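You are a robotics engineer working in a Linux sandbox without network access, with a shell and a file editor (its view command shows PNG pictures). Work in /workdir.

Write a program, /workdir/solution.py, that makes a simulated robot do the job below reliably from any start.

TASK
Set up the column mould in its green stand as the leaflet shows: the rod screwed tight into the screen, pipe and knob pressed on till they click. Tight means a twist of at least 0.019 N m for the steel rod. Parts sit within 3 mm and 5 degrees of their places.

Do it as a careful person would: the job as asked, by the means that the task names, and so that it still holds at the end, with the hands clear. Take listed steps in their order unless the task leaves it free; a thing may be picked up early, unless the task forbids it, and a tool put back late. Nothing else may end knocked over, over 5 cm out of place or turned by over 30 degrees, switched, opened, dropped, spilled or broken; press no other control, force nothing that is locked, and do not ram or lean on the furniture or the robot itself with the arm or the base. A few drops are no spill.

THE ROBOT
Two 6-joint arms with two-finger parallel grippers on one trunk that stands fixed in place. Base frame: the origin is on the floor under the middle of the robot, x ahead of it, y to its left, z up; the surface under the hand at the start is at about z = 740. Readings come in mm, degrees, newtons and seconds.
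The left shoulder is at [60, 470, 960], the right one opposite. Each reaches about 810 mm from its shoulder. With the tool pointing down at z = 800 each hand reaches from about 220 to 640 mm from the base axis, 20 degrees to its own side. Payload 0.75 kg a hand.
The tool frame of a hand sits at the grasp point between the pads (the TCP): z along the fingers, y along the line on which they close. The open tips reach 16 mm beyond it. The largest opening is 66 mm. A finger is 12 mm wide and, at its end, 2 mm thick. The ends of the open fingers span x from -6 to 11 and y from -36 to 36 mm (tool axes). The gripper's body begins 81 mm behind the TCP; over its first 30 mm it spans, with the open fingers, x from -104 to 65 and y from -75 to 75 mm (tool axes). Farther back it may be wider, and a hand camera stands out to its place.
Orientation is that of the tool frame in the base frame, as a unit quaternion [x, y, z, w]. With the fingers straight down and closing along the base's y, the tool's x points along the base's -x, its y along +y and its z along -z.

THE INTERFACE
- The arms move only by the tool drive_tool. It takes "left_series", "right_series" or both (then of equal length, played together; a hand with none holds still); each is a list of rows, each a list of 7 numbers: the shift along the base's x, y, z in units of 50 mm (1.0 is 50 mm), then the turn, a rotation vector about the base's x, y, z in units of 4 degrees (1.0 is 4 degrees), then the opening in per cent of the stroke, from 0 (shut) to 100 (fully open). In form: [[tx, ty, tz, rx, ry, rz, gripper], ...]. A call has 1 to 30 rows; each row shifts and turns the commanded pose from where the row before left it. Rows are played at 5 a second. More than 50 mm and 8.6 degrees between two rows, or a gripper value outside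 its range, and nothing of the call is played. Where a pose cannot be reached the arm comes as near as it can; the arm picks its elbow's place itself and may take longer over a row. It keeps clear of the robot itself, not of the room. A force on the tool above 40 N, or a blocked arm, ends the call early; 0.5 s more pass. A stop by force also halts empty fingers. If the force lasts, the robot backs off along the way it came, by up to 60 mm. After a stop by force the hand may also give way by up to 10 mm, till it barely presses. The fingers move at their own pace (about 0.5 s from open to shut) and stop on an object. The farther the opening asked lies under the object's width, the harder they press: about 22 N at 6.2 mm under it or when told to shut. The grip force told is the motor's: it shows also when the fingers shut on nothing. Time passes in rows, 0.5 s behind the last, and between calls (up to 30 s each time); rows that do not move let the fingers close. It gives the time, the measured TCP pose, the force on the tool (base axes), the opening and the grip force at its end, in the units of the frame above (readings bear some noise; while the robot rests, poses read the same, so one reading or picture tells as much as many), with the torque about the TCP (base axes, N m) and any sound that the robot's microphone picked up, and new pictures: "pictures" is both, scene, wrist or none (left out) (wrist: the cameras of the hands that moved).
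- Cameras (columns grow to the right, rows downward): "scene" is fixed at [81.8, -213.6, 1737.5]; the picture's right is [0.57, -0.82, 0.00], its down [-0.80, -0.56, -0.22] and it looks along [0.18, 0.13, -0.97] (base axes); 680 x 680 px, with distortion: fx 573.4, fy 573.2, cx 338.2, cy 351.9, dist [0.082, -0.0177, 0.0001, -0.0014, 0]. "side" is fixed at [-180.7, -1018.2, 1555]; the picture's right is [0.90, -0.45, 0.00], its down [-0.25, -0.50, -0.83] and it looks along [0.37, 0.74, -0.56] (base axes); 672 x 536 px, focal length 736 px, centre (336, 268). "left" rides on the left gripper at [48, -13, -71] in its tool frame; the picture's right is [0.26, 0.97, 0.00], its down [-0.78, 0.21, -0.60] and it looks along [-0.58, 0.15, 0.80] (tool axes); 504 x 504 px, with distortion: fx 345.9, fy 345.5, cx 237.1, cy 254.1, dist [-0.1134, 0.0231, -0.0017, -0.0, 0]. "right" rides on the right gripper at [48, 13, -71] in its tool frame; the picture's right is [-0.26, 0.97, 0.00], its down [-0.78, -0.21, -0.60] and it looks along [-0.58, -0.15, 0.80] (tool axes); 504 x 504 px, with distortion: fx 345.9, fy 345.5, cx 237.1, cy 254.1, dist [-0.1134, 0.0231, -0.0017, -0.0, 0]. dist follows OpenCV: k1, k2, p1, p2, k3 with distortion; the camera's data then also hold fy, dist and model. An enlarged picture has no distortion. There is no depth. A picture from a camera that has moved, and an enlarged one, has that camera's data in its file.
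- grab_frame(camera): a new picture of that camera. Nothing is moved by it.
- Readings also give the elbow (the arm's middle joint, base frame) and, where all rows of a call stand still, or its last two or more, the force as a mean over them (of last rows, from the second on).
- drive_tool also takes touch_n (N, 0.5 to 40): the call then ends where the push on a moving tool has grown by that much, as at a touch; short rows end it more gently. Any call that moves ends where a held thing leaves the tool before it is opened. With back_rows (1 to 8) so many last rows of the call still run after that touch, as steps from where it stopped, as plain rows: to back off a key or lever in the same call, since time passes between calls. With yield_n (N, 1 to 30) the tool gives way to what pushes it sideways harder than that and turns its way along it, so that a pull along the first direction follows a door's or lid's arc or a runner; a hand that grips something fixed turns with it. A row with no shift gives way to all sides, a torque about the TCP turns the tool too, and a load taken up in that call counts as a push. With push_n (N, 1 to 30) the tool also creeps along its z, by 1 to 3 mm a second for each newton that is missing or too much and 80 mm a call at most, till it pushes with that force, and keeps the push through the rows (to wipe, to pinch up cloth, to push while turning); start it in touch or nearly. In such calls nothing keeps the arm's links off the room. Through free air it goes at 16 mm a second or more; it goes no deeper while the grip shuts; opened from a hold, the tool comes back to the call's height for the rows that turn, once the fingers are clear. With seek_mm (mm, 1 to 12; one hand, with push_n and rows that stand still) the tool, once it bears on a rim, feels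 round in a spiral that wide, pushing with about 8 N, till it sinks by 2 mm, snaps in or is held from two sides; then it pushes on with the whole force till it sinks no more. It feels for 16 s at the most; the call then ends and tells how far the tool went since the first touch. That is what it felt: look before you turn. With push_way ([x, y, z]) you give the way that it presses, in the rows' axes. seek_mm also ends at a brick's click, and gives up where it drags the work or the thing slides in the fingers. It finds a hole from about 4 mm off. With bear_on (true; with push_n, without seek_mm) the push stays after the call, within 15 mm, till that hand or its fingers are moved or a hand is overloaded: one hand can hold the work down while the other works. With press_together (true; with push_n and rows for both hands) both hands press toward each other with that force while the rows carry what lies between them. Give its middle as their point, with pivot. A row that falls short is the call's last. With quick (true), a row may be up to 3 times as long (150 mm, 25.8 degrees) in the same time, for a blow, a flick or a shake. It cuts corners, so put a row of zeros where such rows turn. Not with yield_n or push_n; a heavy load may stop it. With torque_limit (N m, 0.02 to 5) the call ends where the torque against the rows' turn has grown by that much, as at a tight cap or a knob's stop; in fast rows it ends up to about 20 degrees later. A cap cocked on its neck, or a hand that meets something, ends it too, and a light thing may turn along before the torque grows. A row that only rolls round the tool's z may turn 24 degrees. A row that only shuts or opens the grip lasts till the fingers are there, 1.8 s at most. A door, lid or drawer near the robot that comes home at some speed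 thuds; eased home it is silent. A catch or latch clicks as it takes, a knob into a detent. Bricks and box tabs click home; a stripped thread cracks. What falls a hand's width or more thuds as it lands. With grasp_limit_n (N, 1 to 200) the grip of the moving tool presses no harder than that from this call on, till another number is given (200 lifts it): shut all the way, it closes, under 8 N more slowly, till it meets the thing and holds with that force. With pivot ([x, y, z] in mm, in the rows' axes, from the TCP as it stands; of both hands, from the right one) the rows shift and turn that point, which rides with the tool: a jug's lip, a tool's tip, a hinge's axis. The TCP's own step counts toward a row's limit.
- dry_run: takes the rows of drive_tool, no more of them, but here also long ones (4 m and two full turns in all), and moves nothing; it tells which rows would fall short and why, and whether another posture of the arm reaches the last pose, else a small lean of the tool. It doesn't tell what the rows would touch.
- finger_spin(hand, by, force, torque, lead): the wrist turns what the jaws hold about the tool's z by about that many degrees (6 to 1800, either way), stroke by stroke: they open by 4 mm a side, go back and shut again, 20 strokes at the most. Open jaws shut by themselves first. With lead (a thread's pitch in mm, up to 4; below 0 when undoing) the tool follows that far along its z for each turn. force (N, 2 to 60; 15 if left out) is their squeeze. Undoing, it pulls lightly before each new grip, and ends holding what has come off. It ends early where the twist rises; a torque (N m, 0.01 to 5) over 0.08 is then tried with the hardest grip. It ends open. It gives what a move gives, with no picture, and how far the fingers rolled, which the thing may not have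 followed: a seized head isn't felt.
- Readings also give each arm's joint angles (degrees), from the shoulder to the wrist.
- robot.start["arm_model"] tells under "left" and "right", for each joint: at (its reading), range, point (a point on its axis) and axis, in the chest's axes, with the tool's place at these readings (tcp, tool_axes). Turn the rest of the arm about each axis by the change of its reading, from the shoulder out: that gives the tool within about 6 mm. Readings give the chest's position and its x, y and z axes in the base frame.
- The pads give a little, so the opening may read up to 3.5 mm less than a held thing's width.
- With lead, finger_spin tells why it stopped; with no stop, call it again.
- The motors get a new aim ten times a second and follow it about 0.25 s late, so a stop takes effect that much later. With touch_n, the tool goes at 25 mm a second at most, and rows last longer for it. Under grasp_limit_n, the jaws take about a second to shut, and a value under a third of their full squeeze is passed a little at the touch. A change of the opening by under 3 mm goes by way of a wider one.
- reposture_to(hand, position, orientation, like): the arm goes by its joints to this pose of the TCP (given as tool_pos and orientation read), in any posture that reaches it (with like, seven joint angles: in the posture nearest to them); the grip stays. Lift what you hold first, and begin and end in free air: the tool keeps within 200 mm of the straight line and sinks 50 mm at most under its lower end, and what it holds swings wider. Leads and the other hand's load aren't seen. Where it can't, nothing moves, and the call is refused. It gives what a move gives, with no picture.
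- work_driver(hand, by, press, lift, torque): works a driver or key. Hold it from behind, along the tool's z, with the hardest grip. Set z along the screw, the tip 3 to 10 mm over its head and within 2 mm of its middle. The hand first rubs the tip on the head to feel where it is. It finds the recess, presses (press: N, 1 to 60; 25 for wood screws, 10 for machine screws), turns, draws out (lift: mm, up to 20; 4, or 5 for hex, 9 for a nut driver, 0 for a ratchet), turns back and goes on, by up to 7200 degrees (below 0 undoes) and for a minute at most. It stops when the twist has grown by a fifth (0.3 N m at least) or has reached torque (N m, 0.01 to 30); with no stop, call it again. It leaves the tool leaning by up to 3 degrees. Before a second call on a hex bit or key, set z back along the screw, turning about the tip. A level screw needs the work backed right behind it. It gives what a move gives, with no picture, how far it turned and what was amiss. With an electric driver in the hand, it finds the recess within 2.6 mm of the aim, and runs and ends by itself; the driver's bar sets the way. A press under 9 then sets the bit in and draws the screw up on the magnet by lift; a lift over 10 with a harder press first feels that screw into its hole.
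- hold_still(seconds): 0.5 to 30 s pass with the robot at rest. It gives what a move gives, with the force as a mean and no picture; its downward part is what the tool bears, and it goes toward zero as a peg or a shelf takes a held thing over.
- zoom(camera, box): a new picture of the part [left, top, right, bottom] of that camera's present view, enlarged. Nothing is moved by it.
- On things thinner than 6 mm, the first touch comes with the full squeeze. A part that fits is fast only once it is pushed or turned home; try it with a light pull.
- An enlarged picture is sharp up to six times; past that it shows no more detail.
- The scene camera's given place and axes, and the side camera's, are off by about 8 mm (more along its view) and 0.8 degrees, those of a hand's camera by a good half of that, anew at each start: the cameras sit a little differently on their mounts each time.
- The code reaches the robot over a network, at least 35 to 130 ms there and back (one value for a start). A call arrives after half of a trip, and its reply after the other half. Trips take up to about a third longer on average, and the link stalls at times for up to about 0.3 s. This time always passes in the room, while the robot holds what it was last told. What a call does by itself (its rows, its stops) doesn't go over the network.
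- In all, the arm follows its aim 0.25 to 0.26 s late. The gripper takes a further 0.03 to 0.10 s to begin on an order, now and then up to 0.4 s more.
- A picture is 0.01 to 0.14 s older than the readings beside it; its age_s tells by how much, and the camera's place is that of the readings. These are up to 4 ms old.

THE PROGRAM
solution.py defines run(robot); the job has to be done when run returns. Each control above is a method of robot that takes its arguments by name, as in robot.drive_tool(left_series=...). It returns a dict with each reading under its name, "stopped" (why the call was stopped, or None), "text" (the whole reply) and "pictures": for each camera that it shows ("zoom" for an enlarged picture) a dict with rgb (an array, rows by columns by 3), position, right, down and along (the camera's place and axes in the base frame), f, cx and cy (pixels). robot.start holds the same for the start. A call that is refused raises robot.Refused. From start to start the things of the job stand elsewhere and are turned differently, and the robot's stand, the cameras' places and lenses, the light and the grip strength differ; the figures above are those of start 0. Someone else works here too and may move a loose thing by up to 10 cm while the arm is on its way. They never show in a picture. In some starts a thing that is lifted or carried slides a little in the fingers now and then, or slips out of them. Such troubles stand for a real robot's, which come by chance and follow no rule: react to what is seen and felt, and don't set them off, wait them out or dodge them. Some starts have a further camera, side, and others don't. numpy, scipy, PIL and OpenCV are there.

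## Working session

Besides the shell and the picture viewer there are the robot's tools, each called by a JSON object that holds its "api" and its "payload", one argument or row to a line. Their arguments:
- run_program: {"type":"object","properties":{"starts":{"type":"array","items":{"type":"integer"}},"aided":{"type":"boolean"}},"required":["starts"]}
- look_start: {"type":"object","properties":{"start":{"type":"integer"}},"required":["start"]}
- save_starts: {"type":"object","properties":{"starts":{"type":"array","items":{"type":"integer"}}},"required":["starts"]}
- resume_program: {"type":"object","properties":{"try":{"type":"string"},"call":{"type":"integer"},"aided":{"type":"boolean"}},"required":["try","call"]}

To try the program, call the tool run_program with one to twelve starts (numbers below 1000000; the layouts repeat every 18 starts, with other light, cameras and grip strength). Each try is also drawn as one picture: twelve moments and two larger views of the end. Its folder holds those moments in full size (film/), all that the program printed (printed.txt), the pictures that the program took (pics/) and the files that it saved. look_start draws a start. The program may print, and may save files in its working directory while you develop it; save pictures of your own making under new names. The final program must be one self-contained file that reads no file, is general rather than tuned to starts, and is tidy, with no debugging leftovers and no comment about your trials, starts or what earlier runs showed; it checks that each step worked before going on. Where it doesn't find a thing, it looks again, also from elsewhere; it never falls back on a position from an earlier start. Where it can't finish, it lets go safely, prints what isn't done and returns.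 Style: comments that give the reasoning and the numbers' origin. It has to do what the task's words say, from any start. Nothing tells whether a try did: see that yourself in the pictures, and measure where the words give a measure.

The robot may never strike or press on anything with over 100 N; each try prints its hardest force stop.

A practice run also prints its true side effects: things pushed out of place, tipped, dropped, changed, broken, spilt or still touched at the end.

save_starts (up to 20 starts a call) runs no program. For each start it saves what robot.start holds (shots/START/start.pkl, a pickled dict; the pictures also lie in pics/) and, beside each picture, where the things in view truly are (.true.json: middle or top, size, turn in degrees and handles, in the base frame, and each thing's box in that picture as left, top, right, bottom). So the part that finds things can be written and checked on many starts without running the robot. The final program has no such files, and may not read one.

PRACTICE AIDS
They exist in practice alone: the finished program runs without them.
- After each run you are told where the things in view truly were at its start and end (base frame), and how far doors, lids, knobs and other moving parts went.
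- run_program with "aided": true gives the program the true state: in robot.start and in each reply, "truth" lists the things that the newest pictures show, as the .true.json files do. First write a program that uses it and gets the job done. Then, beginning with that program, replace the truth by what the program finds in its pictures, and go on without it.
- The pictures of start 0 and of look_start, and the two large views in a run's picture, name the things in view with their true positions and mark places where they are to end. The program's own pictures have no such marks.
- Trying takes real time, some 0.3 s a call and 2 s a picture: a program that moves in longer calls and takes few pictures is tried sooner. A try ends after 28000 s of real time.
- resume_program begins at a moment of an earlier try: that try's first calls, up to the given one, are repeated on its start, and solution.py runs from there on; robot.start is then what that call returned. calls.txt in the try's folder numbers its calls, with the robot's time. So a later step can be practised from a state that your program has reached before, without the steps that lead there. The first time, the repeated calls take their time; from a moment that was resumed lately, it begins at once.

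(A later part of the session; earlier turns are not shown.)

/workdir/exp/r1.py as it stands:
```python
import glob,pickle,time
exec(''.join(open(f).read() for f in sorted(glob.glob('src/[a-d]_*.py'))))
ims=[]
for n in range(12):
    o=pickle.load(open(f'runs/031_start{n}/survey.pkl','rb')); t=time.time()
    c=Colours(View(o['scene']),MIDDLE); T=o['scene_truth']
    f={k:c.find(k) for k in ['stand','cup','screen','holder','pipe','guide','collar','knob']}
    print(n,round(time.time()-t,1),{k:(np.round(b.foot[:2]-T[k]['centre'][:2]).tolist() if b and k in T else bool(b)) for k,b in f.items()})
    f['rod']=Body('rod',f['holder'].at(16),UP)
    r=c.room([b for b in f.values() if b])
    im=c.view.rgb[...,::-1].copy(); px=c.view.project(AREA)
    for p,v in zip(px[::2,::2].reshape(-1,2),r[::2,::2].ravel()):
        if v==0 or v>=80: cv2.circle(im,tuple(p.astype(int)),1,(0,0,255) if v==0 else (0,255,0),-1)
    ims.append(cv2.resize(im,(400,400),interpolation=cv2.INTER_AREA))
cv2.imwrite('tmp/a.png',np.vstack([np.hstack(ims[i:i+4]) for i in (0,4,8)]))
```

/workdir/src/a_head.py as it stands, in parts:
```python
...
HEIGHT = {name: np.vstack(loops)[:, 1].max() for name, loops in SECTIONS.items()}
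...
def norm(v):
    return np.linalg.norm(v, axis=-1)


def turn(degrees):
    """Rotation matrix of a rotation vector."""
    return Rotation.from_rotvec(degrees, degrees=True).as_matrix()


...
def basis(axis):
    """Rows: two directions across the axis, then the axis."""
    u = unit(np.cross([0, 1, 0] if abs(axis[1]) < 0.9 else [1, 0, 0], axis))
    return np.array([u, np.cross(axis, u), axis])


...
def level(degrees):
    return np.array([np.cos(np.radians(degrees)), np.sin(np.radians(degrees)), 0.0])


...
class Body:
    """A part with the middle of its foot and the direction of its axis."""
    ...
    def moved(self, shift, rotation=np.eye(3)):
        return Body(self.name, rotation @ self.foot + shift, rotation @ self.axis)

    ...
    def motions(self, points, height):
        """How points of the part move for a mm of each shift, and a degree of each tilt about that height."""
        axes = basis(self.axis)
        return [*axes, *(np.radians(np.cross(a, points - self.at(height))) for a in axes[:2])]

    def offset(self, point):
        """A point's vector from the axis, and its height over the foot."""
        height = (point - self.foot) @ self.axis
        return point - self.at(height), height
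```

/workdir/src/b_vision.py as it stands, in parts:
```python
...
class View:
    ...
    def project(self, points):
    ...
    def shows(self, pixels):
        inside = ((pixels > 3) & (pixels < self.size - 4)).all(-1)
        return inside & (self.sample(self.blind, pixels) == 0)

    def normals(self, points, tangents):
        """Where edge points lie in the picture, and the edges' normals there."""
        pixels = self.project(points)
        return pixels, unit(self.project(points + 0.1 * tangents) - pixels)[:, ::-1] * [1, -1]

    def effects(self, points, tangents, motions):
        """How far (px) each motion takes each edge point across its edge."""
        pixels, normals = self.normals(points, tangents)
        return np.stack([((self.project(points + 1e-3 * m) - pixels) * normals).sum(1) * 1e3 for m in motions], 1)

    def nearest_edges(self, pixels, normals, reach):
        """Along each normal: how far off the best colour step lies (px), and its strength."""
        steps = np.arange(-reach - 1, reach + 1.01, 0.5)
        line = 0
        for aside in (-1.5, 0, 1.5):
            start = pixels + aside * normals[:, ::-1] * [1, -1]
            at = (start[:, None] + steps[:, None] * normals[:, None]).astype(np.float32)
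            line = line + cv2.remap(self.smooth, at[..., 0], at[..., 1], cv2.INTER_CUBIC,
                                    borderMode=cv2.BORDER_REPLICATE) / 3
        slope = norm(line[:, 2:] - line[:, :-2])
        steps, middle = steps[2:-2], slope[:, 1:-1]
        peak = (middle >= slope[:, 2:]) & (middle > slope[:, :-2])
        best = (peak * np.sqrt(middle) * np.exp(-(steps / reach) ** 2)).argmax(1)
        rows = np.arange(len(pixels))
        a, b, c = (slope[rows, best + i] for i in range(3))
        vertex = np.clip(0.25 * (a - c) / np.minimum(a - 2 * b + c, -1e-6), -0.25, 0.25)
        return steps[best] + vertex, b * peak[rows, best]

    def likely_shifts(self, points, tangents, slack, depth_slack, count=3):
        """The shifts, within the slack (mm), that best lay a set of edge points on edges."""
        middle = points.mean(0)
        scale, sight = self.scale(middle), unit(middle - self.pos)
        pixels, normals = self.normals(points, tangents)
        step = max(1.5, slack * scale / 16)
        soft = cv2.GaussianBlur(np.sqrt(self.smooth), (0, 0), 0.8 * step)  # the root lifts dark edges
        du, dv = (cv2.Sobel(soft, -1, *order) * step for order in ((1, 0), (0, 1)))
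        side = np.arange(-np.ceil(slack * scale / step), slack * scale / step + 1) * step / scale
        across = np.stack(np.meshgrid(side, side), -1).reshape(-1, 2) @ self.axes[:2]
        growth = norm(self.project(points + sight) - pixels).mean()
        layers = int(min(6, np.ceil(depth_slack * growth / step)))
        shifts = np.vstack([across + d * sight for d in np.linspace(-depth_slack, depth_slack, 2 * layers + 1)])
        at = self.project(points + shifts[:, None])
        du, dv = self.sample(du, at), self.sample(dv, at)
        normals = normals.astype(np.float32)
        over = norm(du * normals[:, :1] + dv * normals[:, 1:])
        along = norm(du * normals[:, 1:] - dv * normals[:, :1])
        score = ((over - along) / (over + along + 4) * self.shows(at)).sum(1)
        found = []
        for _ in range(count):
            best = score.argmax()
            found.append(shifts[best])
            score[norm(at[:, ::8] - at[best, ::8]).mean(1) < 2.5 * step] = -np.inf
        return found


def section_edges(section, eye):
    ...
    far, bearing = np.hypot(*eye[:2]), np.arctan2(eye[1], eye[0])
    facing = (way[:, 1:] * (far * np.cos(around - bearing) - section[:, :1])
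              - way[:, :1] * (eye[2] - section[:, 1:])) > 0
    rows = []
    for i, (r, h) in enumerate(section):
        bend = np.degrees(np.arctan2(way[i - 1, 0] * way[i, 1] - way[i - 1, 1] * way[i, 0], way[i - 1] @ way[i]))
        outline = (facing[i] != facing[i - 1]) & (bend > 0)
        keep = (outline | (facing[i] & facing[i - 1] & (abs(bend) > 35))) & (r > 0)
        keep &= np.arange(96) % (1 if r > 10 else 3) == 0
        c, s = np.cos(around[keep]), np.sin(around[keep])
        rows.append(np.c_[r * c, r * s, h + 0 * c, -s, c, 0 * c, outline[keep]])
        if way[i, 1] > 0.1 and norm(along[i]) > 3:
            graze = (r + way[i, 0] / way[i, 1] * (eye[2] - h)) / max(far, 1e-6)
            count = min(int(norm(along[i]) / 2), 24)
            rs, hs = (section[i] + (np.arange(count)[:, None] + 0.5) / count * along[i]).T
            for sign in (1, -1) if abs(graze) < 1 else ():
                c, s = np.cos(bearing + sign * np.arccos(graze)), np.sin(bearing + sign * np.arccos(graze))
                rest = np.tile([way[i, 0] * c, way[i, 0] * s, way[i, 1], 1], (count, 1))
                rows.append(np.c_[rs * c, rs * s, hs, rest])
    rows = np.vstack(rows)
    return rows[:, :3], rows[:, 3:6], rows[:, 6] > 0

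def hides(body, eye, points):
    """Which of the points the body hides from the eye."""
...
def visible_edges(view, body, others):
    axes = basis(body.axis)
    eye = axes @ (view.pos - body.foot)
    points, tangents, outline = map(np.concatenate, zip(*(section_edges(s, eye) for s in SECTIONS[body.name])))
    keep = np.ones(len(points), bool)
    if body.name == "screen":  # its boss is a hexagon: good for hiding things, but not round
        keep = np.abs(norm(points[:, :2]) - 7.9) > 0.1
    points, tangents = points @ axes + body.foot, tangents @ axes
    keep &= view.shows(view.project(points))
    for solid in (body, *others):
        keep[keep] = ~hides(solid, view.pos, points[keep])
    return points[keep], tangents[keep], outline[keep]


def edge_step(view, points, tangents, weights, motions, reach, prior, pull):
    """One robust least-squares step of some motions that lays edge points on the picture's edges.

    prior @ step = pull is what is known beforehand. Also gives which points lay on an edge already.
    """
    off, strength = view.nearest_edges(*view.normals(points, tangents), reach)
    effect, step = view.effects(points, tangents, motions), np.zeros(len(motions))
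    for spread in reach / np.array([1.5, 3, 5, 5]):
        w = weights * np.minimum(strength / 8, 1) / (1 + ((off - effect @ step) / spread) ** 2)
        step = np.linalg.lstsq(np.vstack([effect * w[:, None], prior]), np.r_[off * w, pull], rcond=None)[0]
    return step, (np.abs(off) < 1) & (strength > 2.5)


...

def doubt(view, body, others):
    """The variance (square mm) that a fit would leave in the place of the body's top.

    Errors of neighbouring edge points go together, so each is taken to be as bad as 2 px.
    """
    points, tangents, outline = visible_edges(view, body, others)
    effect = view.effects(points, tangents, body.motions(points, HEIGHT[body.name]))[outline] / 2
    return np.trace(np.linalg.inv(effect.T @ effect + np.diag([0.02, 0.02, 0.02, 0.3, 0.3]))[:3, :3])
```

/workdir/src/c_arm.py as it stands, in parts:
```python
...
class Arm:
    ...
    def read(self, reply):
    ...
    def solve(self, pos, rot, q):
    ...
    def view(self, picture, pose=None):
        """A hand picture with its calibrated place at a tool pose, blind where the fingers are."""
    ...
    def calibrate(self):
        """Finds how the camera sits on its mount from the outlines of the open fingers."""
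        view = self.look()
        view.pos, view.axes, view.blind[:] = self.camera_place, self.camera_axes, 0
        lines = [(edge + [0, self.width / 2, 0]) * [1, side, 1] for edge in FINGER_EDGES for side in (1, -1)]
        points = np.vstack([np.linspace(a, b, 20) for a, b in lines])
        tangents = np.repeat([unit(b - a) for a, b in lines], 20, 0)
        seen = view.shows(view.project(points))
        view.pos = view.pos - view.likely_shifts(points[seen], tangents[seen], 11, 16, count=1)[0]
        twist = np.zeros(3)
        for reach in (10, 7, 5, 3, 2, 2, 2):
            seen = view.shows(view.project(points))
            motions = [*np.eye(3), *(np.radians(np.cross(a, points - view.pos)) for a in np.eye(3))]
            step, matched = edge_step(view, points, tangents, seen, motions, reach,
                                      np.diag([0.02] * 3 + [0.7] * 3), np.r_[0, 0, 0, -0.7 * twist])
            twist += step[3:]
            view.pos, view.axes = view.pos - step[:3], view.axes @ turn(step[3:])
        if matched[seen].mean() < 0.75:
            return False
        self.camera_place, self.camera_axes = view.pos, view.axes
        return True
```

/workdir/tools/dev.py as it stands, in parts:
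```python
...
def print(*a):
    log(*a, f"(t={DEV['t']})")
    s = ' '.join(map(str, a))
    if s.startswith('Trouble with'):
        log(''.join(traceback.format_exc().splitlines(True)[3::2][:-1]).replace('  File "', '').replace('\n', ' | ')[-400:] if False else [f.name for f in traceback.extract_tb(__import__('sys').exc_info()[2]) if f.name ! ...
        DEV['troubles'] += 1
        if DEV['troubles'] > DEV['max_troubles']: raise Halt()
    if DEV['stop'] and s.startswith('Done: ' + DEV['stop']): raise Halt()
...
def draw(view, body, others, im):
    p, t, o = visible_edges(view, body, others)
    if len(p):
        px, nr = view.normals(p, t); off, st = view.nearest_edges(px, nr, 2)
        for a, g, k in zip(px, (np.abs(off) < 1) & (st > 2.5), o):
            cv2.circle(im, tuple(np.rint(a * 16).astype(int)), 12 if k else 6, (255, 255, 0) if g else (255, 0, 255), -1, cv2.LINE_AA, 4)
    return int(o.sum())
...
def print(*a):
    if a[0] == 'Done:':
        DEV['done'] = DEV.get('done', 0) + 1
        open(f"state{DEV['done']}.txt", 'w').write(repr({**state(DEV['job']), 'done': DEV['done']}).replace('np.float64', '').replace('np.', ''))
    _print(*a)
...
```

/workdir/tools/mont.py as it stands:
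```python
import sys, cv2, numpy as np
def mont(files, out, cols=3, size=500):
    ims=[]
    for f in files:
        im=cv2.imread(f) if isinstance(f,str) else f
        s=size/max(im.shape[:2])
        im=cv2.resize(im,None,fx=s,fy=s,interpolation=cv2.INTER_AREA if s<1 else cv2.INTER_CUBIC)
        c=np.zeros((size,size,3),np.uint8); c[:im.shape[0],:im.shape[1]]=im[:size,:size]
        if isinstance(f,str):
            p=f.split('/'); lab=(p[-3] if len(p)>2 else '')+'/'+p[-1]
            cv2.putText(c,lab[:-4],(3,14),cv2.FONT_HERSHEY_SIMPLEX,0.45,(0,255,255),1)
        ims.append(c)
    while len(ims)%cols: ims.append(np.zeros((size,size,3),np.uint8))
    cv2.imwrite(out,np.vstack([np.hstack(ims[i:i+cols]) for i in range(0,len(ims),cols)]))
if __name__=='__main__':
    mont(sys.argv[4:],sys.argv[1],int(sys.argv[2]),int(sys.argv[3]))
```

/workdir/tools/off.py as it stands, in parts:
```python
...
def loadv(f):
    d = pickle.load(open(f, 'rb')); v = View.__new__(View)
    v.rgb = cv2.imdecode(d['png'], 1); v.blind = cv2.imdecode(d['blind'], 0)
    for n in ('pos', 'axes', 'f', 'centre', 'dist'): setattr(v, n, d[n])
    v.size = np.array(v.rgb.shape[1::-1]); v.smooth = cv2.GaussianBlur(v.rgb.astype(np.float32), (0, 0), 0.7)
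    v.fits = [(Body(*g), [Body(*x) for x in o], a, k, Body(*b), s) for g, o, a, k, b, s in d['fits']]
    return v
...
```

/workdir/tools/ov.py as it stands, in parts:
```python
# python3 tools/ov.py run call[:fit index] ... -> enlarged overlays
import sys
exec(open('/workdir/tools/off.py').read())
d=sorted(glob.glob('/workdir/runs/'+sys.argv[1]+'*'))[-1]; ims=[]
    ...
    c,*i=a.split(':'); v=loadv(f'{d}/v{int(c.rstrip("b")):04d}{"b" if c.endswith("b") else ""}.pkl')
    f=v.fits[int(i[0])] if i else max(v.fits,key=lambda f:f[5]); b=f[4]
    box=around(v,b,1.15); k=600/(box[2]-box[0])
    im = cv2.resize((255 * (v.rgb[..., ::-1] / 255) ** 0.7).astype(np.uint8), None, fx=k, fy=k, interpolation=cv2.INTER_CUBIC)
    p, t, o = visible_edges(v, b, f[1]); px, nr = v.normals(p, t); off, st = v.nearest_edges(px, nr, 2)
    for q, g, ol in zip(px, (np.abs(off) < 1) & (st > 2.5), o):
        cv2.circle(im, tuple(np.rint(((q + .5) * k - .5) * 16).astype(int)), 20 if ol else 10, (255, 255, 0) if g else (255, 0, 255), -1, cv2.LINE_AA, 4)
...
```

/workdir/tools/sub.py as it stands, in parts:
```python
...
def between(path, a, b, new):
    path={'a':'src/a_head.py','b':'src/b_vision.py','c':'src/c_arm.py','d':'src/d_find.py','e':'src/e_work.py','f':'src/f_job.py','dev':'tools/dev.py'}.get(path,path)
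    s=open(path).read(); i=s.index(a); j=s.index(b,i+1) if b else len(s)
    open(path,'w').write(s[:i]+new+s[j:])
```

View /workdir/tmp/a.png

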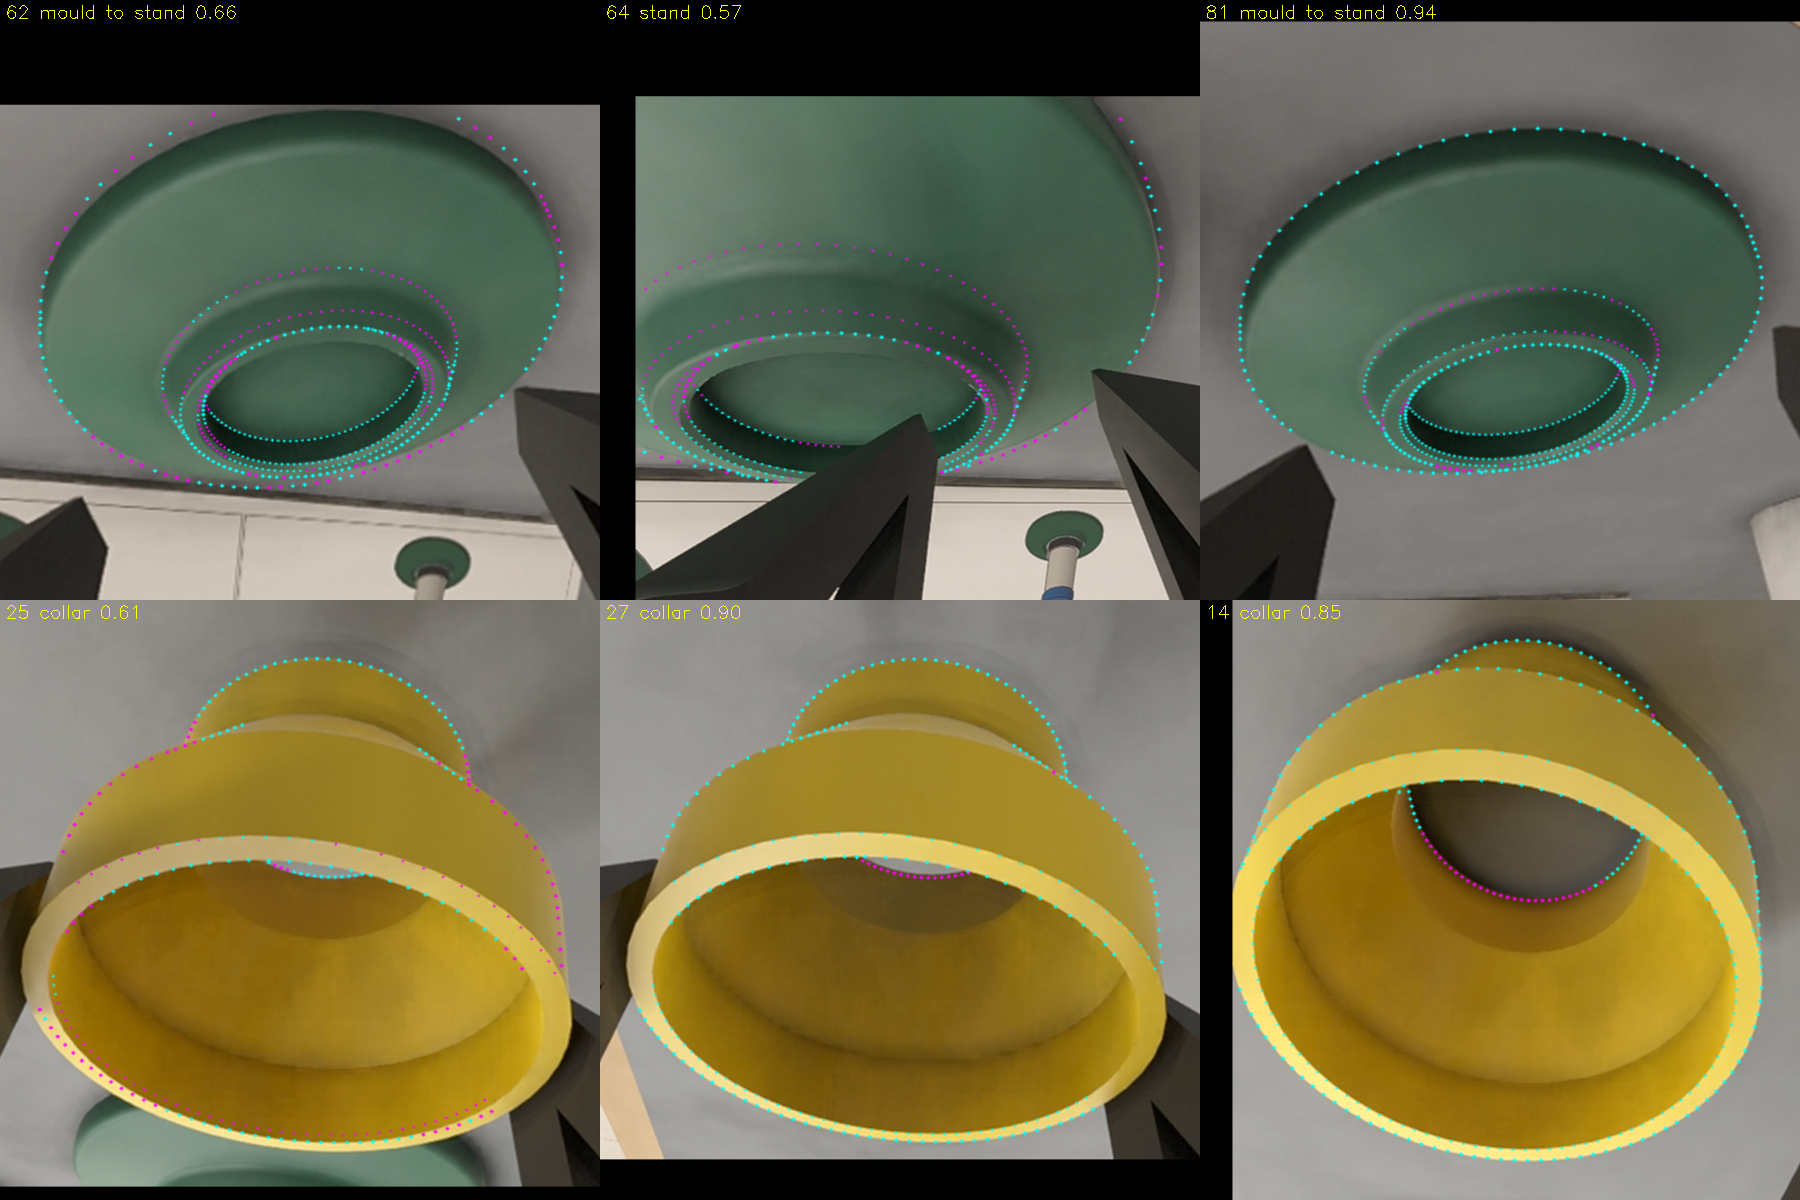

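```bash
cd /workdir && cp src/b_vision.py old/b2.py && python3 - <<'E'
from tools.sub import *
between('b','    def nearest_edges(','    def likely_shifts(','''    def edges_along(self, pixels, normals, reach):
        """Along each normal: how far off (px) the clearest colour steps lie, and how clear (0 to 1)."""
        steps = np.arange(-reach - 3.5, reach + 3.51, 0.5)
        line = 0
        for aside in (-2, 0, 2):
            start = pixels + aside * normals[:, ::-1] * [1, -1]
            at = (start[:, None] + steps[:, None] * normals[:, None]).astype(np.float32)
            line = line + cv2.remap(self.smooth, at[..., 0], at[..., 1], cv2.INTER_CUBIC,
                                    borderMode=cv2.BORDER_REPLICATE) / 3
        slope = norm(line[:, 2:] - line[:, :-2])
        before, here, after = slope[:, 5:-7], slope[:, 6:-6], slope[:, 7:-5]
        # An edge stands out from the slope 3 px away, a shadow does not; grain reaches 2 grey levels.
        rise = np.maximum(here - np.minimum(slope[:, :-12], slope[:, 12:]) - 2, 0) * (here >= after) * (here > before)
        vertex = np.clip(0.25 * (before - after) / np.minimum(before - 2 * here + after, -1e-6), -0.25, 0.25)
        best = np.argsort(-rise, 1)[:, :2 + reach // 4]
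        return np.take_along_axis(steps[7:-7] + vertex, best, 1), np.take_along_axis(rise / (rise + 4), best, 1)

''')
between('b','def edge_step(','def doubt(','''def edge_step(view, points, tangents, weights, motions, reach, trust, expected):
    """The amounts of some motions that best lay edge points on the picture's edges within reach (px).

    trust (1 / spread) and expected tell what is known of the amounts beforehand. Rims have several
    edges side by side, so robust least squares start from many guesses. Also gives each point's match.
    """
    offsets, clear = view.edges_along(*view.normals(points, tangents), reach)
    effect, prior = view.effects(points, tangents, motions), np.diag(trust ** 2)
    scatter = np.linalg.cholesky(np.linalg.inv(effect.T @ effect / len(points) / (reach / 4) ** 2 + prior))
    steps = np.random.default_rng(0).normal(size=(1 + 5 * (reach - 2), len(trust))) @ scatter.T
    steps[0] = 0
    for spread in np.geomspace(max(reach / 3, 1), 0.8, 7):
        miss = offsets - (steps @ effect.T)[..., None]
        match = clear / (1 + (miss / spread) ** 2)
        aims, match = offsets[np.arange(len(points)), match.argmax(2)], match.max(2)
        weighted = effect.T * (weights * match ** 2)[:, None]
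        steps = np.linalg.solve(weighted @ effect + prior, weighted @ aims[..., None] + (prior @ expected)[:, None])[..., 0]
    best = np.argmax(match @ weights - norm((steps - expected) * trust) ** 2)
    return steps[best], match[best]


def fit(view, guess, others=(), slack=4.0, height=None, tilt=3.0):
    """Fits a part's edges to a picture. Gives the body and the share of its outline that matched.

    slack and height (mm) and tilt (degrees) say how far off the guess may be; others may hide it.
    """
    height = slack if height is None else height
    trust = 1 / np.array([slack, slack, height, tilt, tilt])
    points, tangents, outline = visible_edges(view, guess, others)
    if outline.sum() < 12:
        return guess, 0.0
    pivot = guess.offset(points[outline].mean(0))[1]
    some = np.flatnonzero(outline)[::max(1, outline.sum() // 70)]
    best, best_score, best_share = guess, 0, 0.0
    for shift in view.likely_shifts(points[some], tangents[some], slack, height):
        body = guess.moved(shift)
        for reach in (14, 8, 4, 2):
            points, tangents, outline = visible_edges(view, body, others)
            if outline.sum() < 12:
                break
            axes, middle, weights = basis(body.axis), body.at(pivot), np.where(outline, 1.0, 0.2)
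            back = np.r_[axes @ (guess.at(pivot) - middle), axes[:2] @ np.degrees(np.cross(body.axis, guess.axis))]
            step, match = edge_step(view, points, tangents, weights, body.motions(points, pivot), reach, trust, back)
            axis = turn(step[3:] @ axes[:2]) @ body.axis
            body = Body(body.name, middle + step[:3] @ axes - pivot * axis, axis)
        else:
            score = np.average(match, weights=weights)
            if score > best_score:
                best, best_score, best_share = body, score, np.mean(match[outline] > 0.15)
        if best_share > 0.9:
            break
    return best, best_share


''')
sub('c','''        for reach in (10, 7, 5, 3, 2, 2, 2):''','''        for reach in (10, 6, 3, 2, 2):''')
sub('c','''            step, matched = edge_step(view, points, tangents, seen, motions, reach,
                                      np.diag([0.02] * 3 + [0.7] * 3), np.r_[0, 0, 0, -0.7 * twist])''','''            step, match = edge_step(view, points, tangents, seen, motions, reach,
                                    np.repeat([0.02, 0.7], 3), np.r_[0, 0, 0, -twist])''')
sub('c','matched[seen].mean() < 0.75','np.mean(match[seen] > 0.15) < 0.75')
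sub('dev','off, st = view.nearest_edges(px, nr, 2)','off, st = view.edges_along(px, nr, 2)')
sub('dev','(np.abs(off) < 1) & (st > 2.5)','(st / (1 + (off / .8) ** 2)).max(1) > 0.15')
for f in ('tools/ov.py','tools/off.py'):
    sub(f,'nearest_edges','edges_along'); sub(f,'(np.abs(off) < 1) & (st > 2.5)','(st / (1 + (off / .8) ** 2)).max(1) > 0.15')
E
cat > tools/fitbench.py <<'E'
import sys,time
exec(open('tools/off.py').read())
rng=np.random.default_rng(1); t0=time.time(); N=bad=0
for pat in sys.argv[1:]:
  for f in sorted(glob.glob(f'runs/{pat}*/v*.pkl')):
    v=loadv(f); done=set()
    for g,o,a,k,b,s in v.fits:
        if g.name in done: continue
        done.add(g.name)
        res=[fit(v,g,o,*a,**k)]
        sl=k.get('slack',4); h=k.get('height',sl); ti=k.get('tilt',3); r=res[0][0]
        for i in range(3):
            ax=turn(np.r_[rng.uniform(-1,1,2)*ti,0])@r.axis; m=HEIGHT[g.name]/2
            res.append(fit(v,Body(g.name,r.at(m)-m*ax+rng.uniform(-.7,.7,3)*[sl,sl,h],ax),o,*a,**k))
        best=max(res,key=lambda x:x[1])[0]
        false=fit(v,best.moved(level(rng.uniform(0,360))*(sl*1.5+25)),o,*a,**k)[1]
        e=np.array([max(norm(x.at(hh)-best.at(hh)) for hh in (0,HEIGHT[g.name])) for x,_ in res]); N+=4; bad+=(e>0.7).sum()
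        print(f[5:8],f[-8:-4],g.name,f'old {s:.2f} new',[round(float(x[1]),2) for x in res],'err',e.round(1),f'false {false:.2f}')
print(N,bad,(time.time()-t0)/N*0.8)
E
python3 tools/fitbench.py 033 034 030 026 024
```

```text
033 0007 mould to stand old 0.89 new [0.85, 0.84, 0.84, 0.85] err [0. 0. 0. 0.] false 0.44
033 0012 collar old 0.78 new [0.97, 0.97, 0.98, 0.98] err [0. 0. 0. 0.] false 0.21
033 0014 collar old 0.85 new [0.9, 0.9, 0.9, 0.9] err [0. 0. 0. 0.] false 0.14
033 0025 collar old 0.61 new [0.91, 0.91, 0.91, 0.91] err [0. 0. 0. 0.] false 0.15
033 0027 collar old 0.90 new [0.91, 0.91, 0.91, 0.91] err [0. 0. 0. 0.] false 0.26
033 0042 mould to stand old 0.90 new [0.86, 0.86, 0.86, 0.86] err [0. 0. 0. 0.] false 0.44
034 0015 mould to stand old 0.65 new [0.87, 0.87, 0.86, 0.88] err [0. 0. 0. 0.] false 0.40
034 0026 collar old 0.99 new [0.98, 0.98, 0.98, 0.98] err [0. 0. 0. 0.] false 0.16
034 0028 collar old 0.84 new [0.87, 0.88, 0.88, 0.88] err [0. 0. 0. 0.] false 0.08
034 0038 collar old 0.93 new [0.94, 0.94, 0.94, 0.94] err [0. 0. 0. 0.] false 0.23
034 0042 collar old 0.93 new [0.94, 0.94, 0.94, 0.94] err [0. 0. 0. 0.] false 0.06
034 0062 mould to stand old 0.66 new [0.85, 0.85, 0.85, 0.85] err [0. 0. 0. 0.] false 0.38
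034 0064 stand old 0.57 new [0.93, 0.94, 0.93, 0.93] err [0. 0. 0. 0.] false 0.48
034 0081 mould to stand old 0.94 new [0.89, 0.89, 0.89, 0.89] err [0. 0. 0. 0.] false 0.46
030 0009 guide old 0.64 new [0.94, 0.94, 0.94, 0.94] err [0. 0. 0. 0.] false 0.03
030 0011 guide old 0.55 new [0.93, 0.93, 0.93, 0.93] err [0. 0. 0. 0.] false 0.08
030 0019 guide old 0.61 new [0.95, 0.95, 0.95, 0.95] err [0. 0. 0. 0.] false 0.12
030 0021 guide old 0.69 new [0.95, 0.94, 0.94, 0.94] err [0. 0. 0. 0.] false 0.19
030 0021 rod old 0.50 new [0.29, 0.0, 0.42, 0.0] err [11.3 15.4  0.  19.7] false 0.00
030 0039 guide old 0.64 new [0.94, 0.94, 0.95, 0.94] err [0. 0. 0. 0.] false 0.21
030 0043 guide old 0.06 new [0.07, 0.08, 0.07, 0.06] err [4.9 0.  3.4 5.1] false 0.11
030 0046 collar old 0.77 new [0.96, 0.96, 0.96, 0.96] err [0. 0. 0. 0.] false 0.49
030 0048 collar old 0.39 new [0.33, 0.87, 0.32, 0.87] err [7.2 0.  7.6 0. ] false 0.09
030 0057 collar old 0.77 new [1.0, 1.0, 1.0, 1.0] err [0. 0. 0. 0.] false 0.12
030 0059 collar old 0.81 new [0.99, 0.99, 0.99, 0.99] err [0. 0. 0. 0.] false 0.16
030 0059 rod old 0.89 new [0.93, 0.89, 0.93, 0.97] err [ 1.1 11.1  4.4  0. ] false 0.00
030 0103 collar old 0.56 new [0.66, 0.66, 0.66, 0.66] err [0. 0. 0. 0.] false 0.24
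030 0107 collar old 0.93 new [0.99, 0.99, 0.99, 0.99] err [0. 0. 0. 0.] false 0.19
030 0110 knob old 1.00 new [1.0, 1.0, 0.99, 1.0] err [0.  0.  0.  0.1] false 0.70
030 0112 knob old 1.00 new [1.0, 1.0, 1.0, 1.0] err [0. 0. 0. 0.] false 0.10
030 0121 knob old 0.98 new [0.99, 0.99, 0.99, 0.99] err [0. 0. 0. 0.] false 0.42
030 0123 knob old 0.98 new [1.0, 1.0, 1.0, 1.0] err [0. 0. 0. 0.] false 0.00
030 0123 rod old 0.00 new [0.0, 0.0, 0.0, 0.0] err [0.  7.7 5.1 5. ] false 0.00
030 0159 knob old 0.90 new [0.96, 0.96, 0.96, 0.96] err [0. 0. 0. 0.] false 0.10
030 0163 knob old 0.15 new [0.13, 0.15, 0.13, 0.13] err [2.3 0.  1.8 2.3] false 0.23
026 0006 pipe old 1.00 new [1.0, 1.0, 1.0, 1.0] err [0.  0.1 0.  0. ] false 0.85
026 0008 pipe old 1.00 new [1.0, 1.0, 1.0, 1.0] err [0. 0. 0. 0.] false 0.16
026 0016 pipe old 1.00 new [1.0, 1.0, 1.0, 1.0] err [0. 0. 0. 0.] false 0.14
026 0018 pipe old 1.00 new [1.0, 1.0, 1.0, 1.0] err [0. 0. 0. 0.] false 0.13
026 0018 rod old 0.00 new [0.0, 0.0, 0.0, 0.0] err [ 0.  11.9  6.1 12.2] false 0.00
026 0018 stand old 0.00 new [0.0, 0.0, 0.0, 0.0] err [0.  2.8 5.6 5.8] false 0.00
026 0021 pipe old 0.96 new [0.96, 0.96, 0.96, 0.96] err [0. 0. 0. 0.] false 0.33
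026 0021 stand old 1.00 new [0.95, 0.95, 0.95, 0.95] err [0.  1.3 0.2 0.4] false 0.20
026 0022 cup old 0.00 new [0.0, 0.0, 0.0, 0.0] err [0.  1.9 1.9 2.8] false 0.00
026 0022 pipe old 1.00 new [1.0, 1.0, 1.0, 1.0] err [0.  1.  0.2 0.4] false 0.00
026 0043 pipe old 0.83 new [0.95, 0.95, 0.95, 0.95] err [0. 0. 0. 0.] false 0.17
024 0014 rod old 0.97 new [0.99, 0.99, 0.5, 0.99] err [ 0.   0.  11.2  0. ] false 0.29
024 0014 cup old 0.74 new [0.79, 0.82, 0.84, 0.85] err [5.3 0.1 0.5 0. ] false 0.24
024 0014 screen old 0.88 new [1.0, 1.0, 1.0, 1.0] err [0.  1.2 1.3 0.7] false 0.27
024 0019 rod old 0.98 new [1.0, 0.61, 0.55, 0.58] err [ 0.   8.2  4.8 11.5] false 0.20
024 0045 rod old 0.96 new [0.94, 0.83, 0.88, 0.85] err [0.  4.7 1.4 5. ] false 0.29
024 0045 cup old 0.81 new [0.92, 0.93, 0.93, 0.95] err [0.3 0.2 0.2 0. ] false 0.31
024 0045 screen old 0.98 new [1.0, 1.0, 1.0, 1.0] err [0.  0.6 0.3 0.8] false 0.28
024 0050 rod old 0.52 new [0.9, 0.95, 0.95, 0.9] err [1.5 0.  0.4 3.5] false 0.41
024 0075 rod old 0.95 new [0.95, 0.97, 0.59, 0.94] err [ 0.6  0.  12.2  1.3] false 0.78
024 0075 cup old 0.76 new [0.93, 0.91, 0.9, 0.91] err [0.  0.1 3.9 1.3] false 0.16
024 0075 screen old 0.66 new [1.0, 1.0, 1.0, 1.0] err [0.  1.2 1.4 1.4] false 0.24
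024 0080 rod old 0.52 new [0.95, 0.93, 0.93, 0.93] err [0.  1.  0.7 0.9] false 0.49
024 0105 rod old 1.00 new [1.0, 0.96, 1.0, 1.0] err [0.  1.7 1.3 0.4] false 0.37
024 0105 cup old 0.83 new [0.91, 0.9, 0.94, 0.93] err [1.7 1.7 0.  1.7] false 0.26
024 0105 screen old 0.81 new [1.0, 1.0, 1.0, 1.0] err [0.  1.3 0.9 1.1] false 0.33
024 0110 rod old 0.45 new [0.54, 0.48, 0.54, 0.52] err [0.  7.5 3.3 3.6] false 0.57
248 62 0.17966158620772824
```

```bash
cd /workdir && python3 - <<'E'
from tools.sub import *
sub('tools/ov.py',"; b=f[4]\n","; b=f[4]\n    if __import__('os').environ.get('REFIT'): b,q=fit(v,f[0],f[1],*f[2],**f[3]); f=(*f[:5],q)\n")
E
REFIT=1 python3 tools/ov.py 024 19:0 45:0 110:0 14:1 75:1 75:2
```

```text
(no output)
```

View /workdir/tmp/a.png

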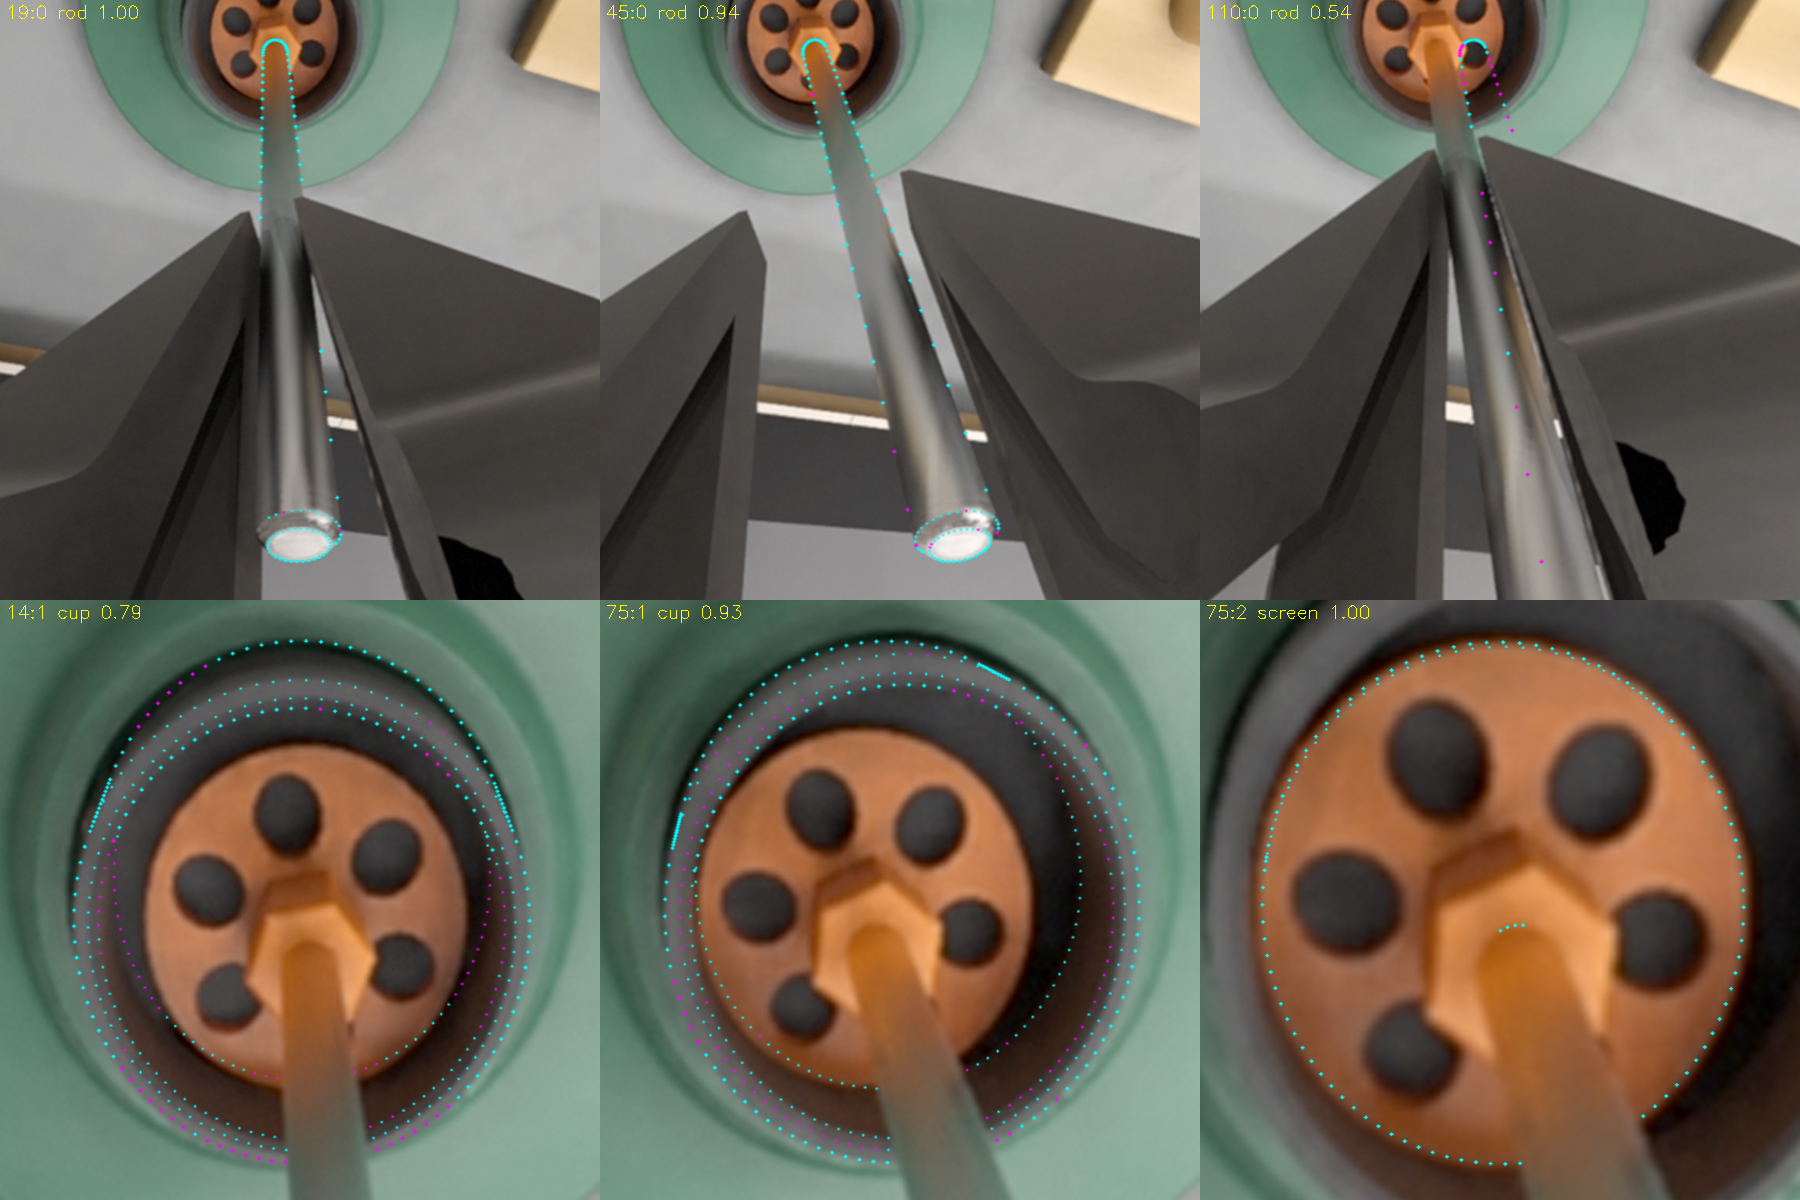

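```bash
cd /workdir && python3 - <<'E'
from tools.sub import *
sub('b','''        keep &= np.arange(96) % (1 if r > 10 else 3) == 0
''','')
sub('b','count = min(int(norm(along[i]) / 2), 24)','count = int(norm(along[i]))')
between('b','    keep = np.ones(len(points), bool)','def edge_step(','''    # The screen's boss is a hexagon: good for hiding things, but not round.
    keep = (body.name != "screen") | (np.abs(norm(points[:, :2]) - 7.9) > 0.1)
    points, tangents = points @ axes + body.foot, tangents @ axes
    pixels = view.project(points)
    keep &= view.shows(pixels)
    # One point for each 4 px of edge, so that near and far count by their size in the picture.
    keep[1:] &= np.diff(np.cumsum(norm(np.diff(pixels, axis=0))) // 4, prepend=-1) > 0
    for solid in (body, *others):
        keep[keep] = ~hides(solid, view.pos, points[keep])
    return points[keep], tangents[keep], outline[keep]


''')
sub('b','''    scatter = np.linalg''','''    weights = weights * min(1, 50 / weights.sum())  # neighbouring points err together
    scatter = np.linalg''')
sub('tools/fitbench.py','m=HEIGHT[g.name]/2','m=HEIGHT[g.name]*0.85')
sub('tools/fitbench.py',"'err',e.round(1),","'err',e.round(1),np.array([norm(best.offset(x.at(HEIGHT[g.name]*.85))[0]) for x,_ in res]).round(1),")
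sub('tools/fitbench.py',"        print(f[5:8]","        if e.max()>0.3 or min(x[1] for x in res)<0.8 or false>0.5: print(f[5:8]")
E
python3 tools/fitbench.py 033 034 030 026 024 013 028 029; python3 exp/r1.py | grep -c -E "False"
```

```text
030 0021 rod old 0.50 new [0.48, 0.0, 0.35, 0.0] err [ 0.  13.4  9.1  6.1] [ 0.  12.2  1.3  4.8] false 0.00
030 0043 guide old 0.06 new [0.06, 0.05, 0.07, 0.06] err [2.5 2.7 0.  1.6] [1.7 1.6 0.  1. ] false 0.08
030 0048 collar old 0.39 new [0.32, 0.89, 0.32, 0.89] err [7.1 0.  7.6 0. ] [4.7 0.  5.  0. ] false 0.10
030 0059 rod old 0.89 new [0.94, 0.97, 0.94, 0.97] err [1.2 3.  3.2 0. ] [0.  0.3 0.2 0. ] false 0.00
030 0103 collar old 0.56 new [0.7, 0.7, 0.69, 0.69] err [0. 0. 0. 0.] [0. 0. 0. 0.] false 0.24
030 0110 knob old 1.00 new [0.99, 0.99, 0.99, 1.0] err [0.2 0.2 0.2 0. ] [0.1 0.1 0.1 0. ] false 0.60
030 0123 rod old 0.00 new [0.0, 0.0, 1.0, 0.83] err [ 6.4  9.2  0.  10.3] [5.7 6.8 0.  4. ] false 0.00
030 0163 knob old 0.15 new [0.15, 0.12, 0.11, 0.12] err [0.  2.  2.8 1.8] [0.  0.3 1.8 1.3] false 0.18
026 0006 pipe old 1.00 new [1.0, 1.0, 1.0, 1.0] err [0.  0.1 0.1 0. ] [0. 0. 0. 0.] false 0.63
026 0018 rod old 0.00 new [0.0, 0.0, 0.0, 0.0] err [ 0.   9.2  8.8 13.7] [0.  7.8 2.2 5.9] false 0.00
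026 0018 stand old 0.00 new [0.0, 0.0, 0.0, 0.0] err [0.  2.5 5.5 5.4] [0.  2.3 3.4 5.2] false 0.00
026 0021 stand old 1.00 new [0.95, 0.95, 0.95, 0.95] err [0.  1.3 0.2 0.4] [0.  1.2 0.2 0.3] false 0.23
026 0022 cup old 0.00 new [0.0, 0.0, 0.0, 0.0] err [0.  1.9 2.  2.7] [0.  1.6 1.5 2.6] false 0.00
026 0022 pipe old 1.00 new [1.0, 1.0, 1.0, 1.0] err [0.  0.8 0.1 0.4] [0.  0.6 0.1 0.2] false 0.00
024 0014 rod old 0.97 new [0.95, 0.96, 0.91, 0.95] err [0.  0.  4.5 0.1] [0.  0.  0.2 0.1] false 0.10
024 0014 cup old 0.74 new [0.85, 0.87, 0.86, 0.87] err [0.7 0.  0.7 0.7] [0.2 0.  0.5 0.5] false 0.27
024 0014 screen old 0.88 new [1.0, 1.0, 1.0, 1.0] err [0.  1.3 1.4 0.5] [0.  0.6 0.2 0.3] false 0.27
024 0019 rod old 0.98 new [0.9, 0.49, 0.88, 0.41] err [ 0.   8.2  6.3 11.8] [0.  8.  0.2 2.8] false 0.06
024 0045 rod old 0.96 new [0.94, 0.93, 0.91, 0.91] err [0.  3.2 3.1 4.3] [0.  0.1 0.2 0. ] false 0.19
024 0045 cup old 0.81 new [0.92, 0.93, 0.95, 0.94] err [0.7 0.7 0.  0.1] [0. 0. 0. 0.] false 0.31
024 0045 screen old 0.98 new [1.0, 1.0, 0.99, 1.0] err [0.  0.6 0.4 0.9] [0.  0.3 0.3 0. ] false 0.16
024 0050 rod old 0.52 new [0.49, 0.69, 0.95, 0.96] err [ 7.2 13.9  2.2  0. ] [5.8 8.5 1.1 0. ] false 0.22
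024 0075 rod old 0.95 new [0.94, 0.95, 0.75, 0.95] err [2.1 1.8 9.1 0. ] [0.1 0.1 8.6 0. ] false 0.82
024 0075 cup old 0.76 new [0.88, 0.9, 0.91, 0.88] err [4.3 4.3 0.  4.3] [1.9 1.9 0.  2. ] false 0.18
024 0075 screen old 0.66 new [0.84, 0.8, 0.98, 1.0] err [1.  1.1 0.9 0. ] [0.7 0.6 0.6 0. ] false 0.12
024 0080 rod old 0.52 new [0.69, 0.78, 0.72, 0.76] err [3.6 0.  9.  1.1] [1.1 0.  2.7 0.9] false 0.29
024 0105 rod old 1.00 new [0.98, 0.98, 0.98, 0.98] err [1.7 0.  3.  2. ] [0.1 0.  0.1 0. ] false 0.50
024 0105 screen old 0.81 new [0.97, 1.0, 0.98, 0.98] err [1.4 0.  1.  0.7] [0.3 0.  0.4 0.3] false 0.27
024 0110 rod old 0.45 new [0.56, 0.91, 0.92, 0.57] err [4.7 3.7 0.  9.7] [2.3 1.8 0.  5.9] false 0.62
013 0006 rod old 0.82 new [0.8, 0.55, 0.57, 0.82] err [ 0.4 16.1 10.   0. ] [ 0.1 11.8  3.1  0. ] false 0.26
013 0008 rod old 0.86 new [0.89, 0.9, 0.9, 0.92] err [1.1 0.2 1.9 0. ] [0.5 0.1 0.8 0. ] false 0.31
013 0017 rod old 0.93 new [0.93, 0.93, 0.93, 0.55] err [ 0.   0.2  0.1 10. ] [0.  0.2 0.1 8. ] false 0.30
013 0018 rod old 0.95 new [0.85, 0.87, 0.75, 0.08] err [1.5 0.  2.6 9.3] [0.3 0.  1.3 0.7] false 0.00
013 0020 rod old 0.91 new [0.95, 0.94, 0.91, 0.93] err [0.  0.1 0.1 1.7] [0.  0.1 0.1 1.4] false 0.12
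013 0022 rod old 0.72 new [0.94, 0.93, 0.93, 0.9] err [0.  3.3 3.6 3. ] [0.  2.4 2.7 0.1] false 0.48
013 0023 rod old 0.52 new [0.43, 0.23, 0.24, 0.46] err [10.3  8.9 13.3  0. ] [0.1 7.9 7.9 0. ] false 0.00
028 0010 rod old 0.41 new [0.79, 0.92, 0.92, 0.79] err [ 9.1  0.   0.3 13.2] [0.4 0.  0.1 0.3] false 0.42
029 0021 pipe old 0.82 new [0.85, 0.61, 0.85, 0.85] err [0.  4.4 0.  0. ] [0.  0.8 0.  0. ] false 0.40
029 0032 pipe old 0.30 new [0.9, 0.9, 0.9, 0.54] err [0.  0.  0.  5.1] [0.  0.  0.  0.6] false 0.05
300 82 0.16112609163920086
0
```

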